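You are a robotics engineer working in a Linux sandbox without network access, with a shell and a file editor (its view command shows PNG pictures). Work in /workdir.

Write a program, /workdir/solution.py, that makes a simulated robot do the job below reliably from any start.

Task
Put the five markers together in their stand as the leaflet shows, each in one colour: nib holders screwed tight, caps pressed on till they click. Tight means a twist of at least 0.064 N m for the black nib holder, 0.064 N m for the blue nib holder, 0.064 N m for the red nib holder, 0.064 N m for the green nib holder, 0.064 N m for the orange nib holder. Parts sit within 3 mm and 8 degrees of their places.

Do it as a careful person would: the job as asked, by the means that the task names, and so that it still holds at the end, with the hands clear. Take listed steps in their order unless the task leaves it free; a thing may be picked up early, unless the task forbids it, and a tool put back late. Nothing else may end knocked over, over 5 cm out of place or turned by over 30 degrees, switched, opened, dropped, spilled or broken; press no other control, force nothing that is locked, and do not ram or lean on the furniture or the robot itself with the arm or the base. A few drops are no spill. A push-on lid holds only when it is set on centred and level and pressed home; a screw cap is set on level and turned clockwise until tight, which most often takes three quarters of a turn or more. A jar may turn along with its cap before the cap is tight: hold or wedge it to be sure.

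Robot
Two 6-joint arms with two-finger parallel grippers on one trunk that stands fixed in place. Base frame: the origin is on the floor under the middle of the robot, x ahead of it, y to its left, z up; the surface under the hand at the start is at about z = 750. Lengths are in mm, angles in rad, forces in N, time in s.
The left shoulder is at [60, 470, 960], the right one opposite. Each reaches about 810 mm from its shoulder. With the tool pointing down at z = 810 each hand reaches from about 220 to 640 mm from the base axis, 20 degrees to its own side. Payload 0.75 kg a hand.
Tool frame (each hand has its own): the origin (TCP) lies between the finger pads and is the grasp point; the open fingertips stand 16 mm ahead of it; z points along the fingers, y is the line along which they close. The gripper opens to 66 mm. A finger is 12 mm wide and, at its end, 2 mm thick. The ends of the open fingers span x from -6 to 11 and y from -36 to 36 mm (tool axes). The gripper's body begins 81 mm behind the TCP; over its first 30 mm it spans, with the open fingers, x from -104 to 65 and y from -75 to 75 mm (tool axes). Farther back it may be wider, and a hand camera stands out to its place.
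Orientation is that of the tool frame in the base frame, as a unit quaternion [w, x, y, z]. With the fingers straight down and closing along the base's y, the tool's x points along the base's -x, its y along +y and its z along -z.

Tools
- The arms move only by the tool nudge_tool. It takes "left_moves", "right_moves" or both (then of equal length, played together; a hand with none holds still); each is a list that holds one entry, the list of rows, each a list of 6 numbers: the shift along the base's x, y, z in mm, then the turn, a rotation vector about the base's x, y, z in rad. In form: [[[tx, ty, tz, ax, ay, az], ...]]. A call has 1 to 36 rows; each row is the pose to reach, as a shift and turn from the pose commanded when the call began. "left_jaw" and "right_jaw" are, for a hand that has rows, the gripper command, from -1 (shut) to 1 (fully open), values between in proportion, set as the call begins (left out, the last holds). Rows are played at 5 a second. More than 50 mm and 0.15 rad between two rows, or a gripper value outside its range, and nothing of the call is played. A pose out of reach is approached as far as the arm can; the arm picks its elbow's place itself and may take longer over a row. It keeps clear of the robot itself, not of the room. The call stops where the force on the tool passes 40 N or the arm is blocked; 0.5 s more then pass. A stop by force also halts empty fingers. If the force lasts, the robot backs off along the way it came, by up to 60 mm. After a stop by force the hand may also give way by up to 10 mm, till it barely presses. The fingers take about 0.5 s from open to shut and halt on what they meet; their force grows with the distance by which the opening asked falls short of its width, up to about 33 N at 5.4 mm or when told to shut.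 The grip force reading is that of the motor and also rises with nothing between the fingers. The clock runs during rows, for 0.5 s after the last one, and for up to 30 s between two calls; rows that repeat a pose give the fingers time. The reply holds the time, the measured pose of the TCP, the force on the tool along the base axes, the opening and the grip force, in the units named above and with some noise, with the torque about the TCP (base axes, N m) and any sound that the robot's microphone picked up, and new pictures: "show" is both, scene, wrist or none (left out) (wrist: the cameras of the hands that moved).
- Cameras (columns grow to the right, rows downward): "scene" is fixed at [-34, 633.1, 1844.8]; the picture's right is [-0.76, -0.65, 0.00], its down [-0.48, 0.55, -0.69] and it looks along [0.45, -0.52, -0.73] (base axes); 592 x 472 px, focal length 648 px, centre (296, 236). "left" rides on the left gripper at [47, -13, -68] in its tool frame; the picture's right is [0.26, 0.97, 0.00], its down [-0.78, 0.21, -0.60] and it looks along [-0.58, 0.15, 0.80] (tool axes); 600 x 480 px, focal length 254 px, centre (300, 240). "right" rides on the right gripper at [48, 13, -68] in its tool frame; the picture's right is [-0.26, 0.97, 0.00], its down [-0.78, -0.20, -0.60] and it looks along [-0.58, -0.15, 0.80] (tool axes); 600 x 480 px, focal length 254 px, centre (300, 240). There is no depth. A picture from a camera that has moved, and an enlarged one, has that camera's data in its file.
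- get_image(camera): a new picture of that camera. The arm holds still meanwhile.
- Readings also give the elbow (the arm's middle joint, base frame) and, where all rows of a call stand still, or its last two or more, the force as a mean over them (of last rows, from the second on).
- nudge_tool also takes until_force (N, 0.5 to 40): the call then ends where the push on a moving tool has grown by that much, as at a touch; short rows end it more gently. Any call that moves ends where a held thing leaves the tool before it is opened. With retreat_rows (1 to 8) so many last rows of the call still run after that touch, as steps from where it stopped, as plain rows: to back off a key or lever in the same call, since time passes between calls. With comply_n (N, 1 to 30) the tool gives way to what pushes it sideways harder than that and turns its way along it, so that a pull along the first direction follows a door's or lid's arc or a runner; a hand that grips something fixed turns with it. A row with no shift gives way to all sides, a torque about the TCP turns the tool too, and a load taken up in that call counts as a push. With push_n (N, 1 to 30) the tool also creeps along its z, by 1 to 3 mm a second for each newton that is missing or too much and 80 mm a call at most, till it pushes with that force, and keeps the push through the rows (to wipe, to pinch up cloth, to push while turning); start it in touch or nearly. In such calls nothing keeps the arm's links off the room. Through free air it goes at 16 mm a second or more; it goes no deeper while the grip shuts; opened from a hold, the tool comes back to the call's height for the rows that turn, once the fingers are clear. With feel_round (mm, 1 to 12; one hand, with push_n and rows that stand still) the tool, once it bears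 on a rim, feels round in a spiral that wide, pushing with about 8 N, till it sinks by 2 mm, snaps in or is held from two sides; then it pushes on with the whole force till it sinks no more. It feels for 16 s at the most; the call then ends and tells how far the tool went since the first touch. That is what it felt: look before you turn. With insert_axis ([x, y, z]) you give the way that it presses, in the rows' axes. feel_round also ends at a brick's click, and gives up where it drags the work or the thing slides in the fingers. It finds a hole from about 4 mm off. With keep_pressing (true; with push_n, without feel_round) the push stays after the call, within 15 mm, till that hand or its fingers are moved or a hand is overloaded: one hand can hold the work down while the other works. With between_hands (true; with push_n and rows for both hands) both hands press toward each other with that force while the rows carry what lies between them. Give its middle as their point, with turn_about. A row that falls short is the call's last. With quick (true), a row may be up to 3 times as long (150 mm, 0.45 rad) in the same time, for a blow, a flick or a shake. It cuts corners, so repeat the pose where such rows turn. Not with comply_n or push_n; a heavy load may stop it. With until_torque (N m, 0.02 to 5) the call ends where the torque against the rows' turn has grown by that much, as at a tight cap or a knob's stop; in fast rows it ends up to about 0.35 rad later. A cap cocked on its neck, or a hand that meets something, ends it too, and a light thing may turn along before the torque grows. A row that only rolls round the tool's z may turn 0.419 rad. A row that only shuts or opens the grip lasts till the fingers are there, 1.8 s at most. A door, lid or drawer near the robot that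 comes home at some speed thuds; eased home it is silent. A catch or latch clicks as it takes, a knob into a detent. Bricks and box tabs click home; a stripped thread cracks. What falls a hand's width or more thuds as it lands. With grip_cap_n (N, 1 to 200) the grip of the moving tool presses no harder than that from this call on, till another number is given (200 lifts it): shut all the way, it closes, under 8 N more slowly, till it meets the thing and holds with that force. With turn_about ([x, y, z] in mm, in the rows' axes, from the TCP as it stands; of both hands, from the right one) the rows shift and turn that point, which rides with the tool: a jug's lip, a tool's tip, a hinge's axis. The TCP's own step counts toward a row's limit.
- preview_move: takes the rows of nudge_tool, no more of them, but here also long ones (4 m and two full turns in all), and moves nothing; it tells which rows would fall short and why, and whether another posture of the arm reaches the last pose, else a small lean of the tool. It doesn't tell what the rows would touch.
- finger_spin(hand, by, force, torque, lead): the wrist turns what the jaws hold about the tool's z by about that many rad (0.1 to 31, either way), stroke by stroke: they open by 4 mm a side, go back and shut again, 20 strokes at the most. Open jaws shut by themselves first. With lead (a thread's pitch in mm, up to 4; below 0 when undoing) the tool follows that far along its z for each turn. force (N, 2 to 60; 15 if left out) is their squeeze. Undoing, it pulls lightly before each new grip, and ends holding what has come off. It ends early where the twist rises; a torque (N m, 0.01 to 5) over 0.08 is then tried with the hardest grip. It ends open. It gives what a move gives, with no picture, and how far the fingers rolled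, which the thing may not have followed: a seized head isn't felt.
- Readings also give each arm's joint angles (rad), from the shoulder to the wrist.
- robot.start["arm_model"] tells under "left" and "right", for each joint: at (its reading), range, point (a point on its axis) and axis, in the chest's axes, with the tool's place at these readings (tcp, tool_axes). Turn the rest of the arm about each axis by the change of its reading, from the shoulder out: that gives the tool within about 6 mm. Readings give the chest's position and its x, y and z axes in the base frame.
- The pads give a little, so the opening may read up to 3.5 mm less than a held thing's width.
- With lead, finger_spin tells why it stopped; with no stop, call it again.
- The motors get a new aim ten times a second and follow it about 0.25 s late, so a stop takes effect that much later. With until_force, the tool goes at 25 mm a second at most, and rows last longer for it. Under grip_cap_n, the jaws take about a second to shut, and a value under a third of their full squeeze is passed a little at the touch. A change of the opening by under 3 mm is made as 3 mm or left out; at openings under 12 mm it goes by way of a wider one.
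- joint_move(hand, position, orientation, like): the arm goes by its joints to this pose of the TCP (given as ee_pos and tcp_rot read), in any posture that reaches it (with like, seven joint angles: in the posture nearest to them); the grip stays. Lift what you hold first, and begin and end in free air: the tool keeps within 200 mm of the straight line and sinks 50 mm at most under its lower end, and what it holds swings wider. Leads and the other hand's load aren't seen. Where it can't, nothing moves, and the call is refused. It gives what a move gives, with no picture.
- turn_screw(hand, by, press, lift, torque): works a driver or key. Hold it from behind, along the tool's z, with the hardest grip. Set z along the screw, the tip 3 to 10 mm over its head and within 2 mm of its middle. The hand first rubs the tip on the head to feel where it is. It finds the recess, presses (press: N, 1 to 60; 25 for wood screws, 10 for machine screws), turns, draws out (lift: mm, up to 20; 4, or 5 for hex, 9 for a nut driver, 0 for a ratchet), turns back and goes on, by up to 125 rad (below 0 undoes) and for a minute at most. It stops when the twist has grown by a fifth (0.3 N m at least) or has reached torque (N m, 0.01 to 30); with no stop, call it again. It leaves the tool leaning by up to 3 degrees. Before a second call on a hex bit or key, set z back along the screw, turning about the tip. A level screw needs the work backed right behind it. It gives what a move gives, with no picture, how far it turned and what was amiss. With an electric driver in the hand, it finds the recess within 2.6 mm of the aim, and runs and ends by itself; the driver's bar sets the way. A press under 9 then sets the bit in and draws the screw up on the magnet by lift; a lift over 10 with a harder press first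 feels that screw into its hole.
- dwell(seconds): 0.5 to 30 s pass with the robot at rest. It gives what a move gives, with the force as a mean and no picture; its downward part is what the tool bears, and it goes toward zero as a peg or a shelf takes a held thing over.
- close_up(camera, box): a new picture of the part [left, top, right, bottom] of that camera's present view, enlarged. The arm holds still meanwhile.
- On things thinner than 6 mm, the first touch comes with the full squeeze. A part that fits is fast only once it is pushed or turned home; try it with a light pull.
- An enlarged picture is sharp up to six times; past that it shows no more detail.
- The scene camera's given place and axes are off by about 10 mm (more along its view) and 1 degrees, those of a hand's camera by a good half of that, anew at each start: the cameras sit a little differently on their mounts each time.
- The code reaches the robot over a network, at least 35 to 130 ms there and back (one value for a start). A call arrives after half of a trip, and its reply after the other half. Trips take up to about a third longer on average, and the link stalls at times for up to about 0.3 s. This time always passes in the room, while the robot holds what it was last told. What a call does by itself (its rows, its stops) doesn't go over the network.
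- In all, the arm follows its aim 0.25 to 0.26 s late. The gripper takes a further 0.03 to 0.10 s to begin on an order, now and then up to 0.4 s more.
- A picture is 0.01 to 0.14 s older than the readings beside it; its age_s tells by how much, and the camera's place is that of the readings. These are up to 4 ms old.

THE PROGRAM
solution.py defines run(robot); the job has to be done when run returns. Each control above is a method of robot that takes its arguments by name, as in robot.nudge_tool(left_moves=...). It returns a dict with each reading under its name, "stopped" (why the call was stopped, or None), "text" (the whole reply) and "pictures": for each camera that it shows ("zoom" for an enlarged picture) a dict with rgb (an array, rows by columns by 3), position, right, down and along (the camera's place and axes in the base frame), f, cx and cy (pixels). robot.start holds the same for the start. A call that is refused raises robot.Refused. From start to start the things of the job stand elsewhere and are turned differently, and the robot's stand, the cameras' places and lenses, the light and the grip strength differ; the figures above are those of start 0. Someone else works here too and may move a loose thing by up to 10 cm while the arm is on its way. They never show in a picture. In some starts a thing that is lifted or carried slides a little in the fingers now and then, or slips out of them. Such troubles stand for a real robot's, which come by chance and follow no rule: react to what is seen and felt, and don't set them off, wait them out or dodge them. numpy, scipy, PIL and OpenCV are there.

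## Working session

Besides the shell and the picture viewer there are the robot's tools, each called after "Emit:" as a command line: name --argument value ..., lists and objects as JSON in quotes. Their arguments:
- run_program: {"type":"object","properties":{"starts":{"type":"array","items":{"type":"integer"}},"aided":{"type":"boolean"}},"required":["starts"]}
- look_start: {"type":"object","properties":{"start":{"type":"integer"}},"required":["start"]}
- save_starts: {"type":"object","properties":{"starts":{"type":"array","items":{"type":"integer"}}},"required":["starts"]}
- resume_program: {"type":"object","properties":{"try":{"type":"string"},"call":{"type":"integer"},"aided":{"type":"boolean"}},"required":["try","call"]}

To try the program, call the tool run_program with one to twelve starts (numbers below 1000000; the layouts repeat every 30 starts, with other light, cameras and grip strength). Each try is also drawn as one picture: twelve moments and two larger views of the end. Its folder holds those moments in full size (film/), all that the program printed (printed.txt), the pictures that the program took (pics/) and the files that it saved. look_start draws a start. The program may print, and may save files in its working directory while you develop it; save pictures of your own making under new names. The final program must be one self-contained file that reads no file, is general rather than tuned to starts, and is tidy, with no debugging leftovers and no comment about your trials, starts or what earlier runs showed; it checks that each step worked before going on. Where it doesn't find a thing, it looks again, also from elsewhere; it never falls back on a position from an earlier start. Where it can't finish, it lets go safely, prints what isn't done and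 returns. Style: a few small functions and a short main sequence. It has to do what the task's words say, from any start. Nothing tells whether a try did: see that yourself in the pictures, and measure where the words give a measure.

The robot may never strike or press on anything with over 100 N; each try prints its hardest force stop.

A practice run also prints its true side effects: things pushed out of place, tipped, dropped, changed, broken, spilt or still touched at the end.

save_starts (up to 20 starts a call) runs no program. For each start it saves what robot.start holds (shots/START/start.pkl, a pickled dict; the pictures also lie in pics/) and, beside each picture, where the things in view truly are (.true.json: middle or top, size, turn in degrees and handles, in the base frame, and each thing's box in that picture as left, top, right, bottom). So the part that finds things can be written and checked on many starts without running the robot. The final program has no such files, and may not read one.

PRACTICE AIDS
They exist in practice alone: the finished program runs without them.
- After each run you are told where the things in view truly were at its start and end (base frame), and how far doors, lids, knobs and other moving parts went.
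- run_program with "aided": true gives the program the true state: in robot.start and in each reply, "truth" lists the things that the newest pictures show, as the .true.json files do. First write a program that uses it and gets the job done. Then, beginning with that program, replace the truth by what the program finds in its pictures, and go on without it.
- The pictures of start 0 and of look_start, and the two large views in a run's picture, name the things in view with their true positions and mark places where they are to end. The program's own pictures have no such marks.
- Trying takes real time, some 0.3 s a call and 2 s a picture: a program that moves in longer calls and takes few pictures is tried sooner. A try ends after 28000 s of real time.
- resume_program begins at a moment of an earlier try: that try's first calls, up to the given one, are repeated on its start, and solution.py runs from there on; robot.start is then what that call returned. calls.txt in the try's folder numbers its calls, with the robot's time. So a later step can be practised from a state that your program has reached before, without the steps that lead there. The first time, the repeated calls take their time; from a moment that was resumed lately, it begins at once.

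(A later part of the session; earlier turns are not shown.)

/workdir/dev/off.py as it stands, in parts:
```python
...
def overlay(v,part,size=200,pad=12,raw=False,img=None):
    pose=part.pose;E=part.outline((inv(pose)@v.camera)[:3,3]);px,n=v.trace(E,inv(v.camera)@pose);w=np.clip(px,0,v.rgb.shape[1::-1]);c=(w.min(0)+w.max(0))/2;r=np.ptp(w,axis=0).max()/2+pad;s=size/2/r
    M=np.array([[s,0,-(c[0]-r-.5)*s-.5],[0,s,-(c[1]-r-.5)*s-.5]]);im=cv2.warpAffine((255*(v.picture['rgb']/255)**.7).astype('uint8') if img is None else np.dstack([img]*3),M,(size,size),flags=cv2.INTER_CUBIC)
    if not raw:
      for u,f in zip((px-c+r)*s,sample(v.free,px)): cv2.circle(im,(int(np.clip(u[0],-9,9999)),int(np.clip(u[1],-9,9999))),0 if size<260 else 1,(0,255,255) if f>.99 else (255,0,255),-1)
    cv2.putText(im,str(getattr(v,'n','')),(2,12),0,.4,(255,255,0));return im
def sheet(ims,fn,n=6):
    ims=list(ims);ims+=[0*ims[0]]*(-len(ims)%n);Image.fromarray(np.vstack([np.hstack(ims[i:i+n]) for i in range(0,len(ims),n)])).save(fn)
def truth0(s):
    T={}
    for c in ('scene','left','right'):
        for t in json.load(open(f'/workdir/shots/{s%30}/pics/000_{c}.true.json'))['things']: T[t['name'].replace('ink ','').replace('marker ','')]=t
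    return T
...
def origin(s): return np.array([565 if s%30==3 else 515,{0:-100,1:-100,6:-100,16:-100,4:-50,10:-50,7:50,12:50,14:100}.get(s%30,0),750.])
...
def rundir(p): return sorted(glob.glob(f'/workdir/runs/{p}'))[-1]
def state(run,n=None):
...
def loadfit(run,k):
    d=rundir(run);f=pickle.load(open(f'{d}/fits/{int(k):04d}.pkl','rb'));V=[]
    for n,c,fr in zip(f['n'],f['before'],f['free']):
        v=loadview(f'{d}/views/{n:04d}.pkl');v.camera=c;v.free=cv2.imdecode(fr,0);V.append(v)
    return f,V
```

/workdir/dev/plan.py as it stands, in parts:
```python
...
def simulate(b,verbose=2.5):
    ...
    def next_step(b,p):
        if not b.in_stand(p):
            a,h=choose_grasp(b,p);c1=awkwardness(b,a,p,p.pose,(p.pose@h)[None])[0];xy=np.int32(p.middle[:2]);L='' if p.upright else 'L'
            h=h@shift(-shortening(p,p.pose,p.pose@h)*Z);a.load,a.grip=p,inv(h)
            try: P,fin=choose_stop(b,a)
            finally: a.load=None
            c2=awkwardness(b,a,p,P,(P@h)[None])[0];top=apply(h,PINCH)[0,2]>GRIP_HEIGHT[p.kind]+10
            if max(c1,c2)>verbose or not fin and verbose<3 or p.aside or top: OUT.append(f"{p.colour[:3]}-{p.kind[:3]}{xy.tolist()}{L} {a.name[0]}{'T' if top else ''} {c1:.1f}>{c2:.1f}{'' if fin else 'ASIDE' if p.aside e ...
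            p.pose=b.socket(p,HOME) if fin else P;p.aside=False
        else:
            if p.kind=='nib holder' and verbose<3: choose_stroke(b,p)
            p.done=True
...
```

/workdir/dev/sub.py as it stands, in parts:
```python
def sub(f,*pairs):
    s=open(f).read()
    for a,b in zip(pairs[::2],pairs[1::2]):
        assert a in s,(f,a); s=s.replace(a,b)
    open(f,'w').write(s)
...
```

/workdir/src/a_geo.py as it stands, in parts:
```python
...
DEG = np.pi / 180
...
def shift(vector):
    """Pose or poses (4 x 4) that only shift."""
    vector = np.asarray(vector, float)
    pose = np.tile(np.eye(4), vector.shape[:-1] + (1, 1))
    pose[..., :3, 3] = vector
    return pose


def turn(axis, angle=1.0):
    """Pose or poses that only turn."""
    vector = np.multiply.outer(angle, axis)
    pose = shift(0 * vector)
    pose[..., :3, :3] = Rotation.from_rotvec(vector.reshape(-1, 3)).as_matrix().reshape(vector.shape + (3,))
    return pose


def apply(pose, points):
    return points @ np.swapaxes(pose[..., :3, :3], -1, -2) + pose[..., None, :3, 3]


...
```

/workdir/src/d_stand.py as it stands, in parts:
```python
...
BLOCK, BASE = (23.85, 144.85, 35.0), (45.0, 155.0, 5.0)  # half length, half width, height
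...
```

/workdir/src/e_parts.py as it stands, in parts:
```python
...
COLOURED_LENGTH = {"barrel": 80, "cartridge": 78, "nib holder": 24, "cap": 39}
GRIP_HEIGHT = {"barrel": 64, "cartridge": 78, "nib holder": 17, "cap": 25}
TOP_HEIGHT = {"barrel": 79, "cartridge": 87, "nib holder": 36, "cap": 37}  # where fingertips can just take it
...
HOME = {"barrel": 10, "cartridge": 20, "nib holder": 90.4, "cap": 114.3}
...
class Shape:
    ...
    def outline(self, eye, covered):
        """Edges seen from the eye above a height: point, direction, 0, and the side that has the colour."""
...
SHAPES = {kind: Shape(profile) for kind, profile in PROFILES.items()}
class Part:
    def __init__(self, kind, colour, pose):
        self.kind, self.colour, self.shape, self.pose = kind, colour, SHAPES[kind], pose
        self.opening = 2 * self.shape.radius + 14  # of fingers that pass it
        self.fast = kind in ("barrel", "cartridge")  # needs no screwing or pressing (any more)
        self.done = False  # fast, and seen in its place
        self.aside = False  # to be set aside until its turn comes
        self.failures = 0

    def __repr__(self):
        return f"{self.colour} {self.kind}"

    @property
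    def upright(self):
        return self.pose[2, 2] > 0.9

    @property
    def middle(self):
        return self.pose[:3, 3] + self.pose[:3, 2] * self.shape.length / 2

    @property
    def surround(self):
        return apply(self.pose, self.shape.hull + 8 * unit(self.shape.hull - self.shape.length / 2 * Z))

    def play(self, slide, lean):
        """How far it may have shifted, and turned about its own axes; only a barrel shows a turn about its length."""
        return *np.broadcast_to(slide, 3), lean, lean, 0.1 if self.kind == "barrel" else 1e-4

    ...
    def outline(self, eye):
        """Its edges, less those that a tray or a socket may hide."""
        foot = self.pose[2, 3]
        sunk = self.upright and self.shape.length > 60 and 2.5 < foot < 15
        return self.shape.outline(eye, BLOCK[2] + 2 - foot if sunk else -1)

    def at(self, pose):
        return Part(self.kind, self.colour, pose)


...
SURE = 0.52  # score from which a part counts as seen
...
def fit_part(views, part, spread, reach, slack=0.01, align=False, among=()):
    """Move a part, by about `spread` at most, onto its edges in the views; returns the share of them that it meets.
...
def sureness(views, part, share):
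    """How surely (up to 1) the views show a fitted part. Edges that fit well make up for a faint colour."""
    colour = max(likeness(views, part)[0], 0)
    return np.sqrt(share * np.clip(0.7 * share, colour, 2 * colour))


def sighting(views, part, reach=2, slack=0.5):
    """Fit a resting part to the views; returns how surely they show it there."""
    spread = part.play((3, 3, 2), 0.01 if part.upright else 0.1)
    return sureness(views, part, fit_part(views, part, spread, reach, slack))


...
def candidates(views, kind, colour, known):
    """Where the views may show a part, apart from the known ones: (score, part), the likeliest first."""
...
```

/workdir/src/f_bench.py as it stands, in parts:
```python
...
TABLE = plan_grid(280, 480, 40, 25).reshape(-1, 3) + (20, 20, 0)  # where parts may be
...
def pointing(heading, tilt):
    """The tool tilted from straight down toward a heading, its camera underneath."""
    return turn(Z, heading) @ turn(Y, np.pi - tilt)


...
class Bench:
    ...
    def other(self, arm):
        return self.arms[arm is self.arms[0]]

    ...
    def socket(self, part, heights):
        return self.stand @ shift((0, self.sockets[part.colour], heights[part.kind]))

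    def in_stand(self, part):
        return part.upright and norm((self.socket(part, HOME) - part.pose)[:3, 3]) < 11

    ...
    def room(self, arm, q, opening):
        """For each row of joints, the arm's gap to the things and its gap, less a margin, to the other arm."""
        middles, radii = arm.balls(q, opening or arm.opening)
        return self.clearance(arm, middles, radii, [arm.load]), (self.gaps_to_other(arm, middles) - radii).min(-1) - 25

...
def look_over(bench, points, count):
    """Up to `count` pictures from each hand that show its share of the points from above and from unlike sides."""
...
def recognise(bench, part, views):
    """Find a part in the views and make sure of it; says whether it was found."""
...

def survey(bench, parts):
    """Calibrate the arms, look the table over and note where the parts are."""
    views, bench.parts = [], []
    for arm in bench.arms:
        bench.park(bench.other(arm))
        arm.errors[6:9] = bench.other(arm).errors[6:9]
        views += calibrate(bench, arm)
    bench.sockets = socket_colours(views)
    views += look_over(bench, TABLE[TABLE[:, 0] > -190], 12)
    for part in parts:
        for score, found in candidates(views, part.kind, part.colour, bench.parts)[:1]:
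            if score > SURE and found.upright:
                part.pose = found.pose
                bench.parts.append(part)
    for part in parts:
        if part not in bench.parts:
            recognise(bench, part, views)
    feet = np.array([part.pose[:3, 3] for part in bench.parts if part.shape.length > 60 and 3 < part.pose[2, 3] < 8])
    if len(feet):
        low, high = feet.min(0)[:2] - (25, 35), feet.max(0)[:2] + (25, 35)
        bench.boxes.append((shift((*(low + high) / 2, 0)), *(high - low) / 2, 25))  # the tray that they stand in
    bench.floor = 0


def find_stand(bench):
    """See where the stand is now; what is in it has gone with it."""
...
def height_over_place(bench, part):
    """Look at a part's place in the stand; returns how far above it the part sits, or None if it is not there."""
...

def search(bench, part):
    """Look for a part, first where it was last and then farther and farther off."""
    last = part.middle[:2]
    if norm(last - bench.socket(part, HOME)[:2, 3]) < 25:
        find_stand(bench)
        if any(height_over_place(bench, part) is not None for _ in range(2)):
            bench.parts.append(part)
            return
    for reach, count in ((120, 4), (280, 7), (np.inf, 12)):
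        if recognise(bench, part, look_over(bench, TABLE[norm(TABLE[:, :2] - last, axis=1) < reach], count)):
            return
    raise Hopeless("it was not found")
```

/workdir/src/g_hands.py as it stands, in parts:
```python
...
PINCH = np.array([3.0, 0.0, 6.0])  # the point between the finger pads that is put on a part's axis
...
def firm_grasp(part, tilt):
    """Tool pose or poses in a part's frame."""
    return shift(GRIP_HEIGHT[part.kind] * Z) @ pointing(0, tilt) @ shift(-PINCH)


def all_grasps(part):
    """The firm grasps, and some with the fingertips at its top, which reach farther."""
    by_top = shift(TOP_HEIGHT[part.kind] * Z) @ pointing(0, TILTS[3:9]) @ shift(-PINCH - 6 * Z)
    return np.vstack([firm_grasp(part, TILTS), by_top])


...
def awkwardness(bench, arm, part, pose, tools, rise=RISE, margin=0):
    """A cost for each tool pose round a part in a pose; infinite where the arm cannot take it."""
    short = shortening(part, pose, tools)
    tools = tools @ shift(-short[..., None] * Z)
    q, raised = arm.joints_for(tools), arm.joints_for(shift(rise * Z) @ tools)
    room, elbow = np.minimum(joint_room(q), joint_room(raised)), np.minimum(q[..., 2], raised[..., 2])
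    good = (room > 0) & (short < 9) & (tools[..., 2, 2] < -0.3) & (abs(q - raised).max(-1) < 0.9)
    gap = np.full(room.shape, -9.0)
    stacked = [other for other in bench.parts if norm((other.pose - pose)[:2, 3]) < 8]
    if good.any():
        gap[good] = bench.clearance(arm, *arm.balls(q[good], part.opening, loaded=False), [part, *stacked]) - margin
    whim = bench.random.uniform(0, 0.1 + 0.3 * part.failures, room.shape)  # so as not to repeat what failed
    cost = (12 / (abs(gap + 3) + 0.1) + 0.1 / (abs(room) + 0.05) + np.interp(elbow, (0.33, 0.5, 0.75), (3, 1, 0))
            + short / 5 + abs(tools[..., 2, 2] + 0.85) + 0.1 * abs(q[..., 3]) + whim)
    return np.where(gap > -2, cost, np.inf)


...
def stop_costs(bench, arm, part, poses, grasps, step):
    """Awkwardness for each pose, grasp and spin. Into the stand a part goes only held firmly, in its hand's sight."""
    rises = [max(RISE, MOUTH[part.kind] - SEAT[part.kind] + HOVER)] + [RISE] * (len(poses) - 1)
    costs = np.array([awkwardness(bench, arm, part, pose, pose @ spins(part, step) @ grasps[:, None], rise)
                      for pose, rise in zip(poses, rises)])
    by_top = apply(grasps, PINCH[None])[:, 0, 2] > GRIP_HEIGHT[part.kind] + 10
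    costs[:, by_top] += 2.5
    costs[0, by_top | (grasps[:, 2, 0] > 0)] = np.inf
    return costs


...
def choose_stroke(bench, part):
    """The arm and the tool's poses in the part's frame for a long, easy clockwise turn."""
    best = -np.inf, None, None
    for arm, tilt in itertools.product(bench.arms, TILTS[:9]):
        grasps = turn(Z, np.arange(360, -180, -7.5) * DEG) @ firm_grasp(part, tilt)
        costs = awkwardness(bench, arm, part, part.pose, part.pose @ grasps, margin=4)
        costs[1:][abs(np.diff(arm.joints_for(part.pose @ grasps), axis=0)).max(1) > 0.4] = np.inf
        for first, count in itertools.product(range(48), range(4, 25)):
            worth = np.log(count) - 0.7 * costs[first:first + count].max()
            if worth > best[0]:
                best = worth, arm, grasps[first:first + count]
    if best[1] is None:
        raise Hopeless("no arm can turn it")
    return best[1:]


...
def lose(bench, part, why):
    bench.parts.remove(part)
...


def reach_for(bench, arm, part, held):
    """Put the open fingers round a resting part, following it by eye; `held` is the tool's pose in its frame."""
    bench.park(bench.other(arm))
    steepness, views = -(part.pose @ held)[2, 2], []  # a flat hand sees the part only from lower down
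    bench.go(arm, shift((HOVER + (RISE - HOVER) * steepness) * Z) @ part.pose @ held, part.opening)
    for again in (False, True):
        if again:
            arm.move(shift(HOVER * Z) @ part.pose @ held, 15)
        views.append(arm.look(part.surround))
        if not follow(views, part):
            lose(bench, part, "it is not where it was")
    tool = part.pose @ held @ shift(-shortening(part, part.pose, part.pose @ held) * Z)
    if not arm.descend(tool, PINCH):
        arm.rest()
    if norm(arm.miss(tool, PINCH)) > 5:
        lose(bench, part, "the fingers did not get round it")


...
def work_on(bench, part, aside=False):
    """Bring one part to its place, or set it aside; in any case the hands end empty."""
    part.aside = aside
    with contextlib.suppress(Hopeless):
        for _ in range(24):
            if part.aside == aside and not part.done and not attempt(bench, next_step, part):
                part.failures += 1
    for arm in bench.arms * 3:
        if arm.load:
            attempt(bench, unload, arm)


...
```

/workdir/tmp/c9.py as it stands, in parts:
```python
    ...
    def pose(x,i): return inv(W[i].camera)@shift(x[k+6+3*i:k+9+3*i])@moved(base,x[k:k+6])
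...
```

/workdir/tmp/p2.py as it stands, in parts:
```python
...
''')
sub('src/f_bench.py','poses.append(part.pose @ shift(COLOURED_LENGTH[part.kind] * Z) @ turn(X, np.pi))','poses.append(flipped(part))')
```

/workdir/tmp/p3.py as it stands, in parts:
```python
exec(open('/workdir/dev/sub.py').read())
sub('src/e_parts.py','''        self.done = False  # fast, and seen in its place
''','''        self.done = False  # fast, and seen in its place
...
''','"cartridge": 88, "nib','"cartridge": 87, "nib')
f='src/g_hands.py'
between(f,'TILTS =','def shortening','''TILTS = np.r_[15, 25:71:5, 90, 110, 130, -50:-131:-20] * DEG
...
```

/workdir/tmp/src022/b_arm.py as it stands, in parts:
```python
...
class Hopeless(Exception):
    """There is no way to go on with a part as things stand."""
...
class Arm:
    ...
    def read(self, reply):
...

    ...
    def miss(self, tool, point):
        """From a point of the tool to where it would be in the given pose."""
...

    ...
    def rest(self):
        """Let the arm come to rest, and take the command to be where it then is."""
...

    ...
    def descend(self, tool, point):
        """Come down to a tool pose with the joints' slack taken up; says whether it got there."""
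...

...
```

```bash
cd /workdir && ./lg 024_start14 | grep -v '#' | grep -n -A45 -m1 'BLOCKED' | cut -c1-170; ./lg 024_start14 | grep -v '#' | grep -B4 -m1 'BLOCKED' | cut -c1-170; python - <<'E'
exec(open('/workdir/dev/off.py').read())
T=truth0(14)
for k,t in T.items():
    if 'nib' in k or 'cap' in k or 'board' in k or 'plate' in k or 'tray' in k: print(k,np.array(t.get('centre',t.get('top')))-origin(14),t.get('size'),t.get('tilt'),t.get('yaw'))
E
```

```text
204:[1092] lower 10 [3.9 2.5 2.3] [-0.2 -1.5 0.8] ! BLOCKED [-12.7 -8.9 13.5]
205-[1093] ! TROUBLE the fingers did not get round it
206-[1096] ! search orange nib holder
207-[1108] cand orange nib holder 0s 0.78 [79.2 -212. -1.6]
208-[1117] ! found [79.5 -212.1 -1.6]
209-[1117] grasp right tilt 35 at 17.0 q [0.6 1.2 0.9 -0.5 0.5 0.7] cost [1.3] [79.5 -212.1 -1.6]
210-[1135] lower 10 [4.9 4.1 2.7] [0.5 -1.3 0.4] ! BLOCKED [-13.1 -9.3 14. ]
211-[1136] ! TROUBLE the fingers did not get round it
212-[1139] ! search orange nib holder
213-[1151] cand orange nib holder 0s 0.78 [80.2 -208.6 -1.6]
214-[1160] ! found [80.1 -209.3 -1.6]
215-[1160] grasp right tilt 35 at 17.0 q [0.6 1.2 0.9 -0.5 0.5 0.7] cost [1.5] [80.1 -209.3 -1.6]
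216-[1176] lower 9 [3.6 2.6 2.7] [0.4 -0.8 0.5] ! BLOCKED [-13.9 -10.2 12.9]
217-[1177] ! TROUBLE the fingers did not get round it
218-[1180] ! search orange nib holder
219-[1192] cand orange nib holder 0s 0.75 [80.3 -208.2 -2.8]
220-[1201] ! found [80.2 -208.2 -1.5]
221-[1201] grasp right tilt 30 at 17.0 q [0.6 1.2 0.8 -0.3 0.7 0.6] cost [1.7] [80.2 -208.2 -1.5]
222-[1217] lower 9 [5. 3.6 2.9] [0.4 -1.2 0.5] ! BLOCKED [-12.5 -10.4 12.8]
223-[1218] ! TROUBLE the fingers did not get round it
224-[1221] ! search orange nib holder
225-[1233] cand orange nib holder 0s 0.77 [81.2 -205.9 -2.2]
226-[1242] ! found [81. -206.4 -1.3]
227-[1242] grasp right tilt 35 at 17.0 q [0.7 1.2 0.9 -0.5 0.5 0.7] cost [1.8] [81. -206.4 -1.3]
228-[1260] lower 10 [4.8 3.3 2.7] [0.4 -1.6 0.5] ! BLOCKED [-12.7 -9.7 12.5]
229-[1261] ! TROUBLE the fingers did not get round it
230-[1264] ! search orange nib holder
231-[1276] cand orange nib holder 0s 0.77 [81.2 -205.1 -1.5]
232-[1285] ! found [81.2 -205.5 -1.4]
233-[1285] grasp right tilt 35 at 17.0 q [0.6 1.2 0.9 -0.4 0.5 0.5] cost [1.9] [81.2 -205.5 -1.4]
234-[1302] lower 10 [4.9 4.4 2.5] [0.6 -1. 0.4] ! BLOCKED [-13.4 -9.3 14.1]
235-[1303] ! TROUBLE the fingers did not get round it
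236-[1306] ! search orange nib holder
237-[1318] cand orange nib holder 0s 0.74 [81.7 -202.9 -2.1]
238-[1327] ! found [81.6 -203.1 -1.6]
239-[1327] grasp right tilt 35 at 17.0 q [0.6 1.2 0.9 -0.2 0.5 0.4] cost [2.2] [81.6 -203.1 -1.6]
240-[1344] lower 10 [5.5 4.2 2.6] [0.5 -1.4 0.5] ! BLOCKED [-14.1 -9.7 14. ]
241-[1345] ! TROUBLE the fingers did not get round it
242-[1348] ! search orange nib holder
243-[1360] cand orange nib holder 0s 0.75 [82.6 -201. -1.8]
244-[1369] ! found [82.8 -201. -1.5]
245-[1369] grasp right tilt 40 at 17.0 q [0.6 1.2 1. -0.6 0.4 0.7] cost [2.5] [82.8 -201. -1.5]
246-[1386] lower 9 [4.1 3.6 2.5] [0.2 -1.1 0.9] ! BLOCKED [-9.3 -8.2 11.7]
247-[1387] ! TROUBLE the fingers did not get round it
248-[1390] ! search orange nib holder
249-[1403] cand orange nib holder 0s 0.76 [83.1 -198.8 -2.9]
[1065] turn [-3.1 1.8 0.7] [-2. 0.8 -1.5] -14 22.0 20.9 TWIST -0.09
[1074] gap black nib holder -0.50
[1074] == orange nib holder t 1956 wall 2194 cpu 108
[1074] grasp right tilt 35 at 17.0 q [0.6 1.2 0.9 -0.5 0.5 0.7] cost [1.1] [78.9 -211.1 0.8]
[1092] lower 10 [3.9 2.5 2.3] [-0.2 -1.5 0.8] ! BLOCKED [-12.7 -8.9 13.5]
black nib holder [-133. -151.   27.] [23.0, 23.0, 55.0] 0 39.0
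black cap [  99. -340.   27.] [21.0, 21.0, 39.0] 0 -90.0
blue nib holder [-130. -408.   27.] [23.0, 23.0, 55.0] 0 -165.0
blue cap [ 165. -278.   19.] [21.0, 21.0, 39.0] 0 -29.0
red nib holder [ 108. -142.   27.] [23.0, 23.0, 55.0] 0 147.0
red cap [ 207. -327.   19.] [21.0, 21.0, 39.0] 0 92.0
```

```bash
cd /workdir && ./sv 024_start14 3 420 1075-1117 && ls runs/024_start14/views | awk '$0>="1075" && $0<="1118"' | tr '\n' ' '; python - <<'E'
exec(open('/workdir/dev/off.py').read())
import collections
for s in range(20):
    T=truth0(s);print(s,[(k.split()[0][:3]+k.split()[1][0],*np.int32(np.array(t['centre'])-origin(s)).tolist(),'L' if t['tilt']>20 else '') for k,t in T.items() if 'nib' in k or ' cap' in k])
print(list(truth0(3)))
E
```

```text
1078.pkl 1081.pkl 1099.pkl 1102.pkl 1105.pkl 1108.pkl 1111.pkl 1114.pkl 1117.pkl 0 [('blan', 72, -177, 11, 'L'), ('blac', 99, -340, 27, ''), ('blun', 237, -243, 27, ''), ('redn', 233, -321, 27, ''), ('redc', -119, -247, 27, ''), ('gren', -3, -190, 27, '')]
1 [('blan', 98, -227, 35, ''), ('blac', 99, -340, 27, ''), ('blun', 107, -288, 35, ''), ('bluc', -118, -278, 27, ''), ('redn', 177, -301, 27, ''), ('redc', 165, -378, 19, '')]
2 [('blan', 86, -125, 27, ''), ('blac', 99, -340, 27, ''), ('blun', -129, -24, 27, ''), ('bluc', 57, -395, 10, 'L'), ('redn', 189, -326, 27, ''), ('redc', -128, 39, 19, '')]
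3 [('blan', 85, -163, 11, 'L'), ('blac', 99, -340, 27, ''), ('blun', -93, -399, 27, ''), ('bluc', -111, -39, 19, ''), ('redn', 107, -54, 27, ''), ('redc', -18, -410, 19, '')]
4 [('blan', 170, -273, 27, ''), ('blac', 99, -340, 27, ''), ('blun', -113, 30, 27, ''), ('bluc', -72, -403, 19, ''), ('redn', -3, -194, 27, ''), ('redc', 117, -113, 19, '')]
5 [('blan', 199, -380, 27, ''), ('blac', 99, -340, 27, ''), ('blun', 115, -254, 35, ''), ('bluc', -112, -227, 27, ''), ('redn', -128, -155, 27, ''), ('redc', 10, -416, 19, '')]
6 [('blan', 225, -392, 27, ''), ('blac', 99, -340, 27, ''), ('blun', 111, -102, 27, ''), ('bluc', 3, -402, 19, ''), ('redn', -109, -97, 27, ''), ('redc', 49, -362, 27, '')]
7 [('blan', -77, -123, 27, ''), ('blac', 99, -340, 27, ''), ('blun', 193, -287, 27, ''), ('bluc', 96, -113, 19, ''), ('redn', -142, -105, 27, ''), ('redc', 88, -402, 10, 'L')]
8 [('blan', -104, -45, 27, ''), ('blac', 99, -340, 27, ''), ('blun', -13, -399, 27, ''), ('bluc', -111, -141, 19, ''), ('redn', 116, -147, 11, 'L'), ('redc', -111, -198, 19, '')]
9 [('blan', -111, -96, 27, ''), ('blac', 99, -340, 27, ''), ('blun', 64, -400, 27, ''), ('bluc', 88, -240, 27, ''), ('redn', 2, -359, 35, ''), ('redc', 109, -147, 19, '')]
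10 [('blan', 177, -284, 27, ''), ('blac', 99, -340, 27, ''), ('blun', 167, -411, 27, ''), ('bluc', -91, -107, 19, ''), ('redn', 54, -275, 35, ''), ('redc', 92, -401, 10, 'L')]
11 [('blan', -100, -92, 27, ''), ('blac', 109, -336, 27, ''), ('blun', -28, -182, 11, 'L'), ('bluc', -90, -174, 19, ''), ('redn', 148, -147, 9, 'L'), ('redc', 60, -256, 27, '')]
12 [('blan', -114, -12, 27, ''), ('blac', 99, -340, 27, ''), ('blun', 92, -280, 35, ''), ('bluc', 40, -196, 19, ''), ('redn', 85, -104, 27, ''), ('redc', 37, -366, 27, '')]
13 [('blan', -124, -6, 27, ''), ('blac', 99, -340, 27, ''), ('blun', -131, -402, 27, ''), ('bluc', -100, -76, 19, ''), ('redn', -108, -166, 27, ''), ('redc', 3, -413, 19, '')]
14 [('blan', -133, -151, 27, ''), ('blac', 99, -340, 27, ''), ('blun', -130, -408, 27, ''), ('bluc', 165, -278, 19, ''), ('redn', 108, -142, 27, ''), ('redc', 207, -327, 19, '')]
15 [('blan', 17, -183, 11, 'L'), ('blac', 99, -340, 27, ''), ('blun', 96, -132, 27, ''), ('bluc', -65, -400, 19, ''), ('redn', 28, -390, 27, ''), ('redc', 80, -206, 10, 'L')]
16 [('blan', 268, -281, 27, ''), ('blac', 118, -346, 27, ''), ('blun', 113, -143, 27, ''), ('bluc', -61, -412, 19, ''), ('redn', 203, -293, 27, ''), ('redc', -132, 13, 19, '')]
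17 [('blan', 46, -415, 27, ''), ('blac', 99, -340, 27, ''), ('blun', -77, -47, 27, ''), ('bluc', -3, -408, 19, ''), ('redn', 246, -368, 27, ''), ('redc', -137, -195, 19, '')]
18 [('blan', 79, -141, 27, ''), ('blac', 99, -340, 27, ''), ('blun', -120, 23, 27, ''), ('bluc', -21, -392, 19, ''), ('redn', 34, -411, 27, ''), ('redc', 159, -293, 19, '')]
19 [('blan', 200, -323, 27, ''), ('blac', 103, -336, 27, ''), ('blun', -16, -403, 27, ''), ('bluc', -76, -286, 27, ''), ('redn', -137, 37, 27, ''), ('redc', 246, -310, 19, '')]
['black barrel', 'black cartridge', 'blue barrel', 'blue cartridge', 'red barrel', 'red cartridge', 'green barrel', 'green cartridge', 'orange barrel', 'orange cartridge', 'black nib holder', 'black cap', 'blue nib holder', 'blue cap', 'red nib holder', 'red cap']
```

View /workdir/tmp/m.png

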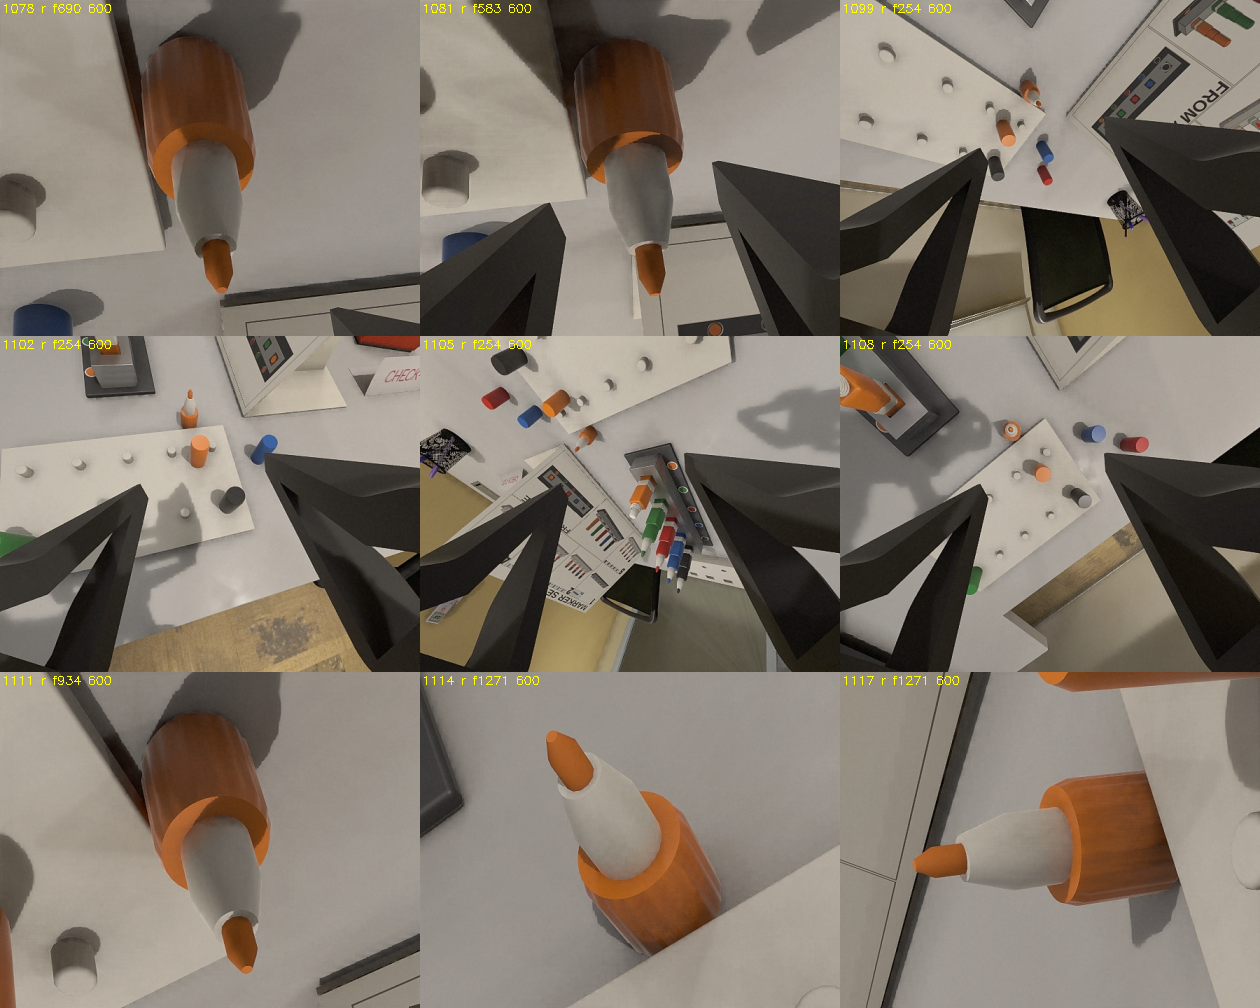

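```bash
cd /workdir && ./lg 024_start8 | grep -A40 -m1 '== red cartridge' | cut -c1-150; ./lg 024_start8 | grep -m22 'cand' | cut -c1-100 | tr '\n' ';'
```

```text
[452] == red cartridge t 880 wall 929 cpu 66
[452] ! search red cartridge
[456] spot 0.67
[456] ! stand [0. -0.1 0. 0. 0. -0.1]
[462] #102 height_over_place 0.73 like 0.81 [0.3 0.2 -0. 0.3 -0.3 -0.8] [-0.9 -0.8 1. ] [0.5 0.4 1.4]
[462] #103 height_over_place 0.32 like -0.01 [-0.2 0.2 -0.9 -0. 0.1 0. ]
[462] #104 height_over_place 0.21 like -0.00 [0. 0.1 1.9 0.4 0.2 0. ]
[462] #105 height_over_place 0.24 like 0.01 [-0.1 0. -1.6 -0.2 0.6 0. ]
[462] gap red cartridge None
[468] #106 height_over_place 0.71 like 0.80 [0.2 0. -0. -0.1 -0.1 -0.7] [0.1 -0.1 0.6] [-1.1 -0.4 1.5]
[468] #107 height_over_place 0.29 like 0.00 [-0.2 -0.1 -0.9 -0.1 -0.1 -0. ]
[468] #108 height_over_place 0.18 like 0.05 [-0.1 0. -0.8 -0.2 0.4 -0. ]
[468] #109 height_over_place 0.27 like -0.01 [0.3 -0.2 0.5 -0.5 0.6 -0. ]
[468] gap red cartridge None
[493] cand red cartridge 2s 0.51 [95. 219.4 2.6]
[504] #110 sighting 0.58 like 0.57 [-0.8 -0.6 0.6 0.5 -0.5 -0. ]
[504] #111 sighting 0.25 like 0.32 [-1.6 -0.5 1.9 -0.6 -0.4 0. ]
[504] ! found [94.2 218.8 3.1]
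[504] grasp left tilt 35 at 78.0 q [-0.6 1. 1. 0.7 0.9 -1.4] cost [0.8] [94.2 218.8 3.1]
[507] #112 sighting 0.47 like 0.20 [0.6 0.4 -0.5 0.2 0.1 0. ]
[507] #113 sighting 0.48 like 0.20 [0.6 -0.5 -0.6 0.2 0.1 0. ]
[507] ! TROUBLE it is not where it was
[510] ! search red cartridge
[522] cand red cartridge 1s 0.51 [94.8 219.1 3.6]
[531] #114 sighting 0.63 like 0.59 [-1.8 1.1 -0.5 1.1 1.4 0. ]
[531] #115 sighting 0.45 like 0.44 [0. -1.3 4.1 5.8 -0.5 0. ]
[531] ! found [93. 220.2 3.1]
[531] grasp left tilt 35 at 78.0 q [-0.6 1.1 0.9 0.7 1.1 -1.4] cost [1.] [93. 220.2 3.1]
[534] #116 sighting 0.45 like 0.35 [0.5 1.1 -1.2 0.5 0.4 0. ]
[534] #117 sighting 0.45 like 0.35 [0.5 1.1 -1.2 0.5 0.4 0. ]
[534] ! TROUBLE it is not where it was
[537] ! search red cartridge
[549] cand red cartridge 1s 0.55 [93.8 219. 3.5]
[559] #118 sighting 0.55 like 0.44 [1.6 -0.1 -0.4 0.3 -1. -0. ]
[559] #119 sighting 0.24 like 0.28 [-0.1 0.3 2.4 1.6 -1.2 -0. ]
[580] cand red cartridge 2s 0.53 [94.6 220.8 4. ]
[590] #120 sighting 0.64 like 0.56 [0.6 -0.2 -0.9 0.8 -0.2 -0. ]
[590] #121 sighting 0.24 like 0.34 [0.1 -0.4 1.6 0.6 -0.3 -0. ]
[590] ! found [95.2 220.7 3.1]
[590] grasp left tilt 40 at 78.0 q [-0.6 0.9 1.2 0.9 0.7 -1.3] cost [1.4] [95.2 220.7 3.1]
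[593] #122 sighting 0.49 like 0.23 [-0.1 0.6 -0.2 0.5 0.1 0. ]
[133] cand black barrel 2s 0.60 [-128.3 25.1 -1.1];[133] cand blue barrel 9s 0.58 [97.7 340.7 2.6];[133] cand red barrel 1s 0.67 [-110.5 340.2 4.3];[133] cand green barrel 2s 0.65 [-58.4 340.4 3.7];[133] cand orange barrel 1s 0.63 [123.5 428.4 -2.2];[133] cand black cartridge 3s 0.59 [46. 259.7 3.4];[133] cand blue cartridge 0s 0.62 [-109.7 260.2 3.9];[133] cand red cartridge 3s 0.50 [103.4 264.1 -0.1];[133] cand green cartridge 3s 0.55 [-5.2 260.3 3.1];[133] cand orange cartridge 0s 0.65 [-57.5 260.1 3.6];[133] cand black nib holder 0s 0.69 [-104.5 -45.2 -0.6];[133] cand blue nib holder 0s 0.73 [-14.4 -399.3 -1.2];[133] cand red nib holder 1s 0.69 [129. -172. 9.5] axis[-0.5 0.9 0. ];[133] cand green nib holder 0s 0.70 [98.2 -101.3 -0.5];[133] cand orange nib holder 0s 0.69 [-103.9 -415. -0.6];[133] cand black cap 0s 0.71 [97.9 -340.7 6.4];[133] cand blue cap 0s 0.85 [-111.7 -141.3 -1.3];[133] cand red cap 0s 0.77 [-111.5 -198.4 -1.9];[133] cand green cap 0s 0.73 [-110.3 -340.4 6.7];[133] cand orange cap 0s 0.82 [9.3 -338.6 6.3];[133] cand red cartridge 3s 0.50 [103.4 264.1 -0.1];[143] cand red nib holder 1s 0.69 [129. -172. 9.5] axis[-0.5 0.9 0. ];
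```

```bash
cd /workdir && cat > tmp/v1.py <<'E'
exec(open('/workdir/dev/off.py').read())
ims=[]
for k in (110,112,114,116,118,122):
    f,V=loadfit('024_start8',k);out=[]
    for lean in (.01,.03,.06,.1):
      for it in (1,2):
        p=Part(f['kind'],f['colour'],f['p0'])
        for _ in range(it): sh=fit_part(V,p,p.play((3,3,2),lean),3,f['a'][2])
        out.append(f"{sureness(V,p,sh):.2f}/{np.degrees(np.arccos(p.pose[2,2])):.1f}")
    print(k,*out,p.pose[:3,2])
    for v in V[:3]: ims.append(overlay(v,p,250,20))
sheet(ims,'tmp/m.png',5)
E
python tmp/v1.py
```

```text
110 0.59/0.9 0.58/1.3 0.83/6.4 0.83/6.5 0.84/6.5 0.84/6.5 0.83/6.5 0.84/6.5 [-0.01 -0.11  0.99]
112 0.35/1.1 0.32/1.3 0.80/5.9 0.79/6.3 0.80/6.3 0.79/6.6 0.79/6.4 0.80/6.6 [-0.02 -0.11  0.99]
114 0.62/2.0 0.62/2.5 0.85/6.4 0.85/6.5 0.85/6.4 0.86/6.5 0.85/6.4 0.86/6.5 [-0.01 -0.11  0.99]
116 0.41/3.1 0.65/4.8 0.77/5.6 0.81/6.1 0.78/6.2 0.76/6.5 0.77/6.4 0.76/6.6 [-0.01 -0.11  0.99]
118 0.50/1.3 0.51/1.8 0.79/6.5 0.79/6.5 0.78/6.5 0.80/6.6 0.79/6.6 0.80/6.5 [-0.01 -0.11  0.99]
122 0.40/2.7 0.47/3.1 0.75/6.4 0.79/6.6 0.80/6.6 0.81/6.7 0.80/6.6 0.79/6.7 [-0.03 -0.11  0.99]
```

View /workdir/tmp/m.png

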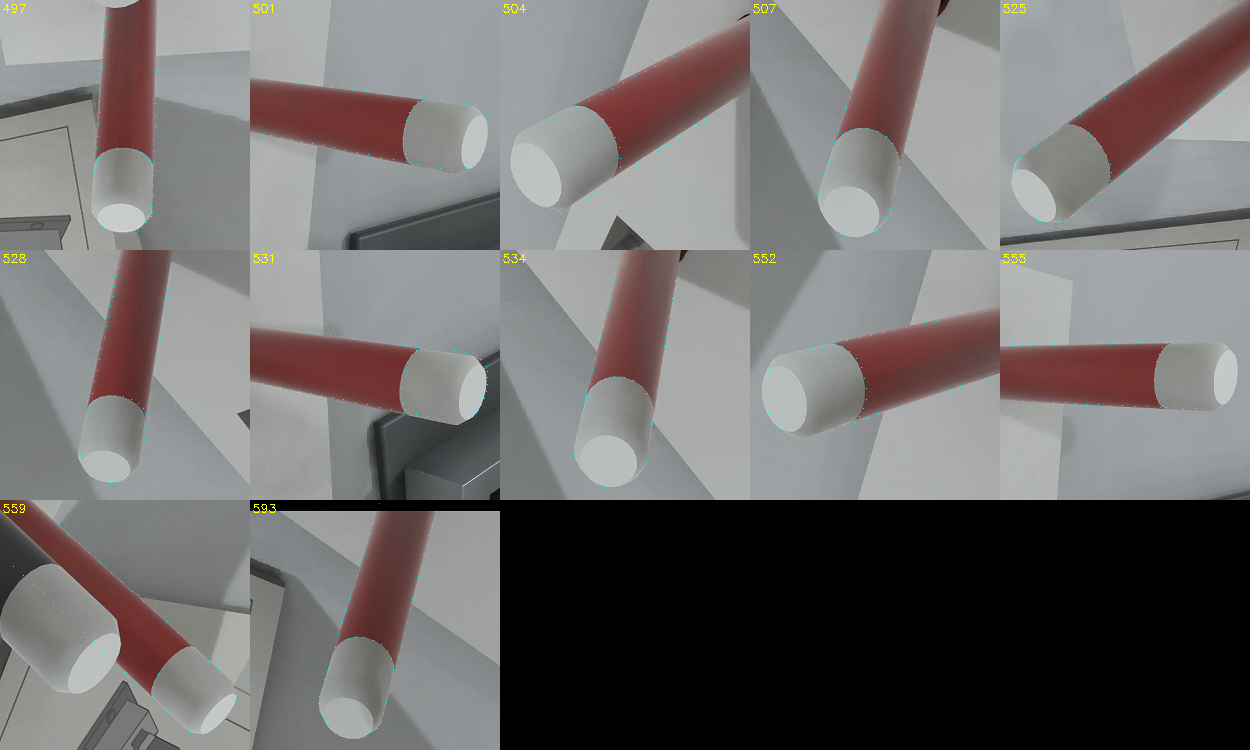

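```bash
cd /workdir && cat > tmp/v2.py <<'E'
exec(open('/workdir/dev/off.py').read())
import collections
R=collections.defaultdict(list)
for s in (1,3,4,6,8,9,10,12,14):
  run=f'024_start{s}'
  for fn in sorted(glob.glob(rundir(run)+'/fits/*.pkl')):
    f=pickle.load(open(fn,'rb'))
    if f['who']!='sighting' or f['p0'][2,2]<.9 or f['a'][1]!=3 or len(f['n'])>2: continue
    if s==8 and f['colour']=='red' and f['kind']=='cartridge': continue
    f,V=loadfit(run,fn[-8:-4])
    for lean in (.01,.03,.06):
        p=Part(f['kind'],f['colour'],f['p0']);sh=fit_part(V,p,p.play((3,3,2),lean),3,f['a'][2])
        if f['r']>.5: R[f['kind'],len(V),lean].append((sureness(V,p,sh),np.degrees(np.arccos(p.pose[2,2]))))
for k in sorted(R):
    a=np.array(R[k]);print(k,len(a),'score',np.percentile(a[:,0],(0,10,50)),'lean',np.percentile(a[:,1],(50,90,100)))
E
python tmp/v2.py
```

```text
('barrel', 1, 0.01) 125 score [0.33 0.65 0.71] lean [0.26 0.54 0.76]
('barrel', 1, 0.03) 125 score [0.31 0.64 0.71] lean [0.31 0.72 1.16]
('barrel', 1, 0.06) 125 score [0.36 0.65 0.71] lean [0.32 0.72 1.2 ]
('barrel', 2, 0.01) 124 score [0.62 0.66 0.73] lean [0.3  0.5  0.87]
('barrel', 2, 0.03) 124 score [0.58 0.65 0.73] lean [0.3  0.56 1.02]
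('barrel', 2, 0.06) 124 score [0.6  0.66 0.73] lean [0.31 0.55 0.98]
('cap', 1, 0.01) 76 score [0.75 0.8  0.86] lean [0.24 0.38 0.6 ]
('cap', 1, 0.03) 76 score [0.75 0.8  0.86] lean [0.23 0.44 0.66]
('cap', 1, 0.06) 76 score [0.78 0.79 0.86] lean [0.23 0.43 0.66]
('cap', 2, 0.01) 76 score [0.79 0.83 0.89] lean [0.24 0.4  0.65]
('cap', 2, 0.03) 76 score [0.79 0.83 0.89] lean [0.24 0.41 0.66]
('cap', 2, 0.06) 76 score [0.79 0.83 0.89] lean [0.24 0.41 0.66]
('cartridge', 1, 0.01) 94 score [0.44 0.67 0.77] lean [0.26 0.51 0.63]
('cartridge', 1, 0.03) 94 score [0.46 0.69 0.77] lean [0.49 1.05 1.54]
('cartridge', 1, 0.06) 94 score [0.51 0.69 0.77] lean [0.74 1.57 3.74]
('cartridge', 2, 0.01) 96 score [0.5  0.71 0.77] lean [0.4  0.66 0.9 ]
('cartridge', 2, 0.03) 96 score [0.51 0.72 0.78] lean [0.95 1.35 2.91]
('cartridge', 2, 0.06) 96 score [0.49 0.72 0.79] lean [1.19 1.88 3.51]
('nib holder', 1, 0.01) 188 score [0.66 0.74 0.79] lean [0.23 0.44 0.72]
('nib holder', 1, 0.03) 188 score [0.65 0.74 0.79] lean [0.3  0.49 0.76]
('nib holder', 1, 0.06) 188 score [0.67 0.73 0.79] lean [0.31 0.51 0.74]
('nib holder', 2, 0.01) 188 score [0.6  0.74 0.82] lean [0.27 0.49 0.7 ]
('nib holder', 2, 0.03) 188 score [0.65 0.74 0.83] lean [0.31 0.51 0.7 ]
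('nib holder', 2, 0.06) 188 score [0.67 0.74 0.82] lean [0.29 0.51 0.7 ]
```

```bash
cd /workdir && cp -r src tmp/src024 && cat dev/sub.py && cat > tmp/e1.py <<'E'
exec(open('/workdir/dev/sub.py').read())
import re
def rep(f,a,b):
    s=open(f).read();assert s.count(a)==1,(f,a,s.count(a));open(f,'w').write(s.replace(a,b))
E,F,G='src/e_parts.py','src/f_bench.py','src/g_hands.py'
rep(E,'0.01 if part.upright else 0.1','0.03 if part.upright else 0.1')
rep(E,'GRIP_HEIGHT = {"barrel": 64, "cartridge": 78, "nib holder": 17, "cap": 25}','GRIP_HEIGHT = {"barrel": 59, "cartridge": 73, "nib holder": 15, "cap": 21}')
rep(E,'        self.failures = 0\n','        self.mishaps = []  # tool poses in which a step with it failed\n')
rep(E,'''    @property
    def middle(self):''','''    @property
    def raised(self):
        """Whether it stands in a tray, in a socket or on a board rather than on the table."""
        return self.upright and 2 < self.pose[2, 3] < 15

    @property
    def middle(self):''')
rep(E,'''        foot = self.pose[2, 3]
        sunk = self.upright and self.shape.length > 60 and 2.5 < foot < 15
        return self.shape.outline(eye, BLOCK[2] + 2 - foot if sunk else -1)''','''        return self.shape.outline(eye, BLOCK[2] + 2 - self.pose[2, 3] if self.raised and self.shape.length > 60 else -1)''')
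rep(G,'''    """Tool pose or poses in a part's frame."""
    return shift(GRIP_HEIGHT[part.kind] * Z) @ pointing(0, tilt) @ shift(-PINCH)''','''    """Tool pose or poses in a part's frame. Steep fingers take it higher up, so that their tips clear low things."""
    return shift(np.multiply.outer(GRIP_HEIGHT[part.kind] + 8 * np.cos(tilt), Z)) @ pointing(0, tilt) @ shift(-PINCH)''')
rep(G,'''    whim = bench.random.uniform(0, 0.1 + 0.3 * part.failures, room.shape)  # so as not to repeat what failed
''','''    repeats = sum(np.exp(-norm((tools - tool) / (0.6, 0.6, 0.6, 150), axis=(-2, -1)) ** 2) for tool in part.mishaps)
''')
rep(G,'0.1 * abs(q[..., 3]) + whim)','0.1 * abs(q[..., 3]) + repeats)')
rep(G,'GRIP_HEIGHT[part.kind] + 10\n','GRIP_HEIGHT[part.kind] + 15\n')
rep(G,'grasps = turn(Z, np.arange(360, -180, -7.5) * DEG) @ firm_grasp(part, tilt)','grasps = shift(-4 * Z) @ turn(Z, np.arange(360, -180, -7.5) * DEG) @ firm_grasp(part, tilt)')
rep(G,'''    if not arm.descend(tool, PINCH):
        arm.rest()
    if norm(arm.miss(tool, PINCH)) > 5:
        lose(bench, part, "the fingers did not get round it")
''','''    if not arm.descend(tool, PINCH):  # a fingertip may have landed on something low beside it
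        tool = shift(min(0.5 - arm.miss(tool, PINCH)[2], 8) * Z) @ tool
        arm.descend(tool, PINCH)
    if norm(arm.miss(tool, PINCH)) > 5:
        lose(bench, part, "the fingers did not get round it")
''')
rep(G,'                part.failures += 1\n','                part.mishaps += [arm.tool for arm in bench.arms]\n')
rep(F,'''def survey(bench, parts):''','''def take_stock(bench, parts, views):
    """Note where the views show some parts, and the tray that the tall ones stand in."""
    bench.parts = [part for part in bench.parts if part not in parts]
    for part in parts:
        for score, found in candidates(views, part.kind, part.colour, bench.parts)[:1]:
            if score > SURE and found.upright:
                part.pose = found.pose
                bench.parts.append(part)
    for part in parts:
        if part not in bench.parts:
            recognise(bench, part, views)
    feet = np.array([part.pose[:2, 3] for part in parts if part in bench.parts and part.raised and part.shape.length > 60])
    if len(feet):
        low, high = feet.min(0) - (25, 35), feet.max(0) + (25, 35)
        bench.boxes.append((shift((*(low + high) / 2, 0)), *(high - low) / 2, 25))


def survey(bench, parts):''')
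s=open(F).read();i=s.index('    views += look_over(bench, TABLE[TABLE[:, 0] > -190], 12)');j=s.index('    bench.floor = 0\n')
s=s[:i]+'    take_stock(bench, parts, views + look_over(bench, TABLE[TABLE[:, 0] > -190], 12))\n'+s[j:]
i=s.index('def search(')
s=s[:i]+'''def search(bench, part):
    """Look for a part, first where it was last and then farther and farther off."""
    def table_round(middle, reach):
        return TABLE[norm((TABLE - middle)[:, :2], axis=1) < reach]

    last = part.at(part.pose)
    if norm(last.middle[:2] - bench.socket(part, HOME)[:2, 3]) < 25:
        find_stand(bench)
        if any(height_over_place(bench, part) is not None for _ in range(2)):
            bench.parts.append(part)
            return
    if not any(recognise(bench, part, look_over(bench, table_round(last.middle, reach), count))
               for reach, count in ((120, 4), (280, 7), (np.inf, 12))):
        raise Hopeless("it was not found")
    company = [other for other in bench.parts if other is not part and other.raised and not bench.in_stand(other)
               and norm(other.middle - last.middle) < 280]
    if company and last.raised and part.raised and norm(part.middle - last.middle) > 6:  # their tray was moved
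        take_stock(bench, company, look_over(bench, table_round(np.mean([other.middle for other in company], 0), 220), 8))
'''
open(F,'w').write(s)
E
python tmp/e1.py && sed -i 's/GRIP_HEIGHT\[p.kind\]+10/GRIP_HEIGHT[p.kind]+15/' dev/plan.py && python - <<'E'
exec(open('/workdir/dev/off.py').read())
for k in SHAPES:
    p=Part(k,'red',np.eye(4));print(k,(apply(all_grasps(p),PINCH[None])[:,0,2]-GRIP_HEIGHT[k]).round())
# foot heights found in surveys
import collections
H=collections.defaultdict(list)
for r in glob.glob('runs/02[24]_*'):
    try: b=state(os.path.basename(r))
    except Exception as e: continue
    for p in b.parts:
        if p.upright: H[p.kind].append(p.pose[2,3])
for k in H: print(k,np.histogram(H[k],np.arange(-4,11))[0])
E
```

```text
def sub(f,*pairs):
    s=open(f).read()
    for a,b in zip(pairs[::2],pairs[1::2]):
        assert a in s,(f,a); s=s.replace(a,b)
    open(f,'w').write(s)
def between(f,a,b,new):
    s=open(f).read();i=s.index(a);j=s.index(b,i+1) if b else len(s);open(f,'w').write(s[:i]+new+s[j:])
barrel [ 8.  7.  7.  7.  6.  6.  5.  5.  4.  3.  3.  0. -3. -5.  5.  3.  0. -3. -5. 25. 25. 24. 24. 23. 23.]
cartridge [ 8.  7.  7.  7.  6.  6.  5.  5.  4.  3.  3.  0. -3. -5.  5.  3.  0. -3. -5. 19. 19. 18. 18. 17. 17.]
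nib holder [ 8.  7.  7.  7.  6.  6.  5.  5.  4.  3.  3.  0. -3. -5.  5.  3.  0. -3. -5. 26. 26. 25. 25. 24. 24.]
cap [ 8.  7.  7.  7.  6.  6.  5.  5.  4.  3.  3.  0. -3. -5.  5.  3.  0. -3. -5. 21. 21. 20. 20. 19. 19.]
barrel [ 1  3 11 16  3  0  3 13 28  6  1  0  0  0]
cartridge [ 0  0  0  0  0  0  4 40 36  4  0  0  0  0]
nib holder [ 0  1  7 38 12  4  1  2  0  0  3  5  3  0]
cap [ 1  1 13 15  5  2  0  0  1  3 17 14  6  2]
```

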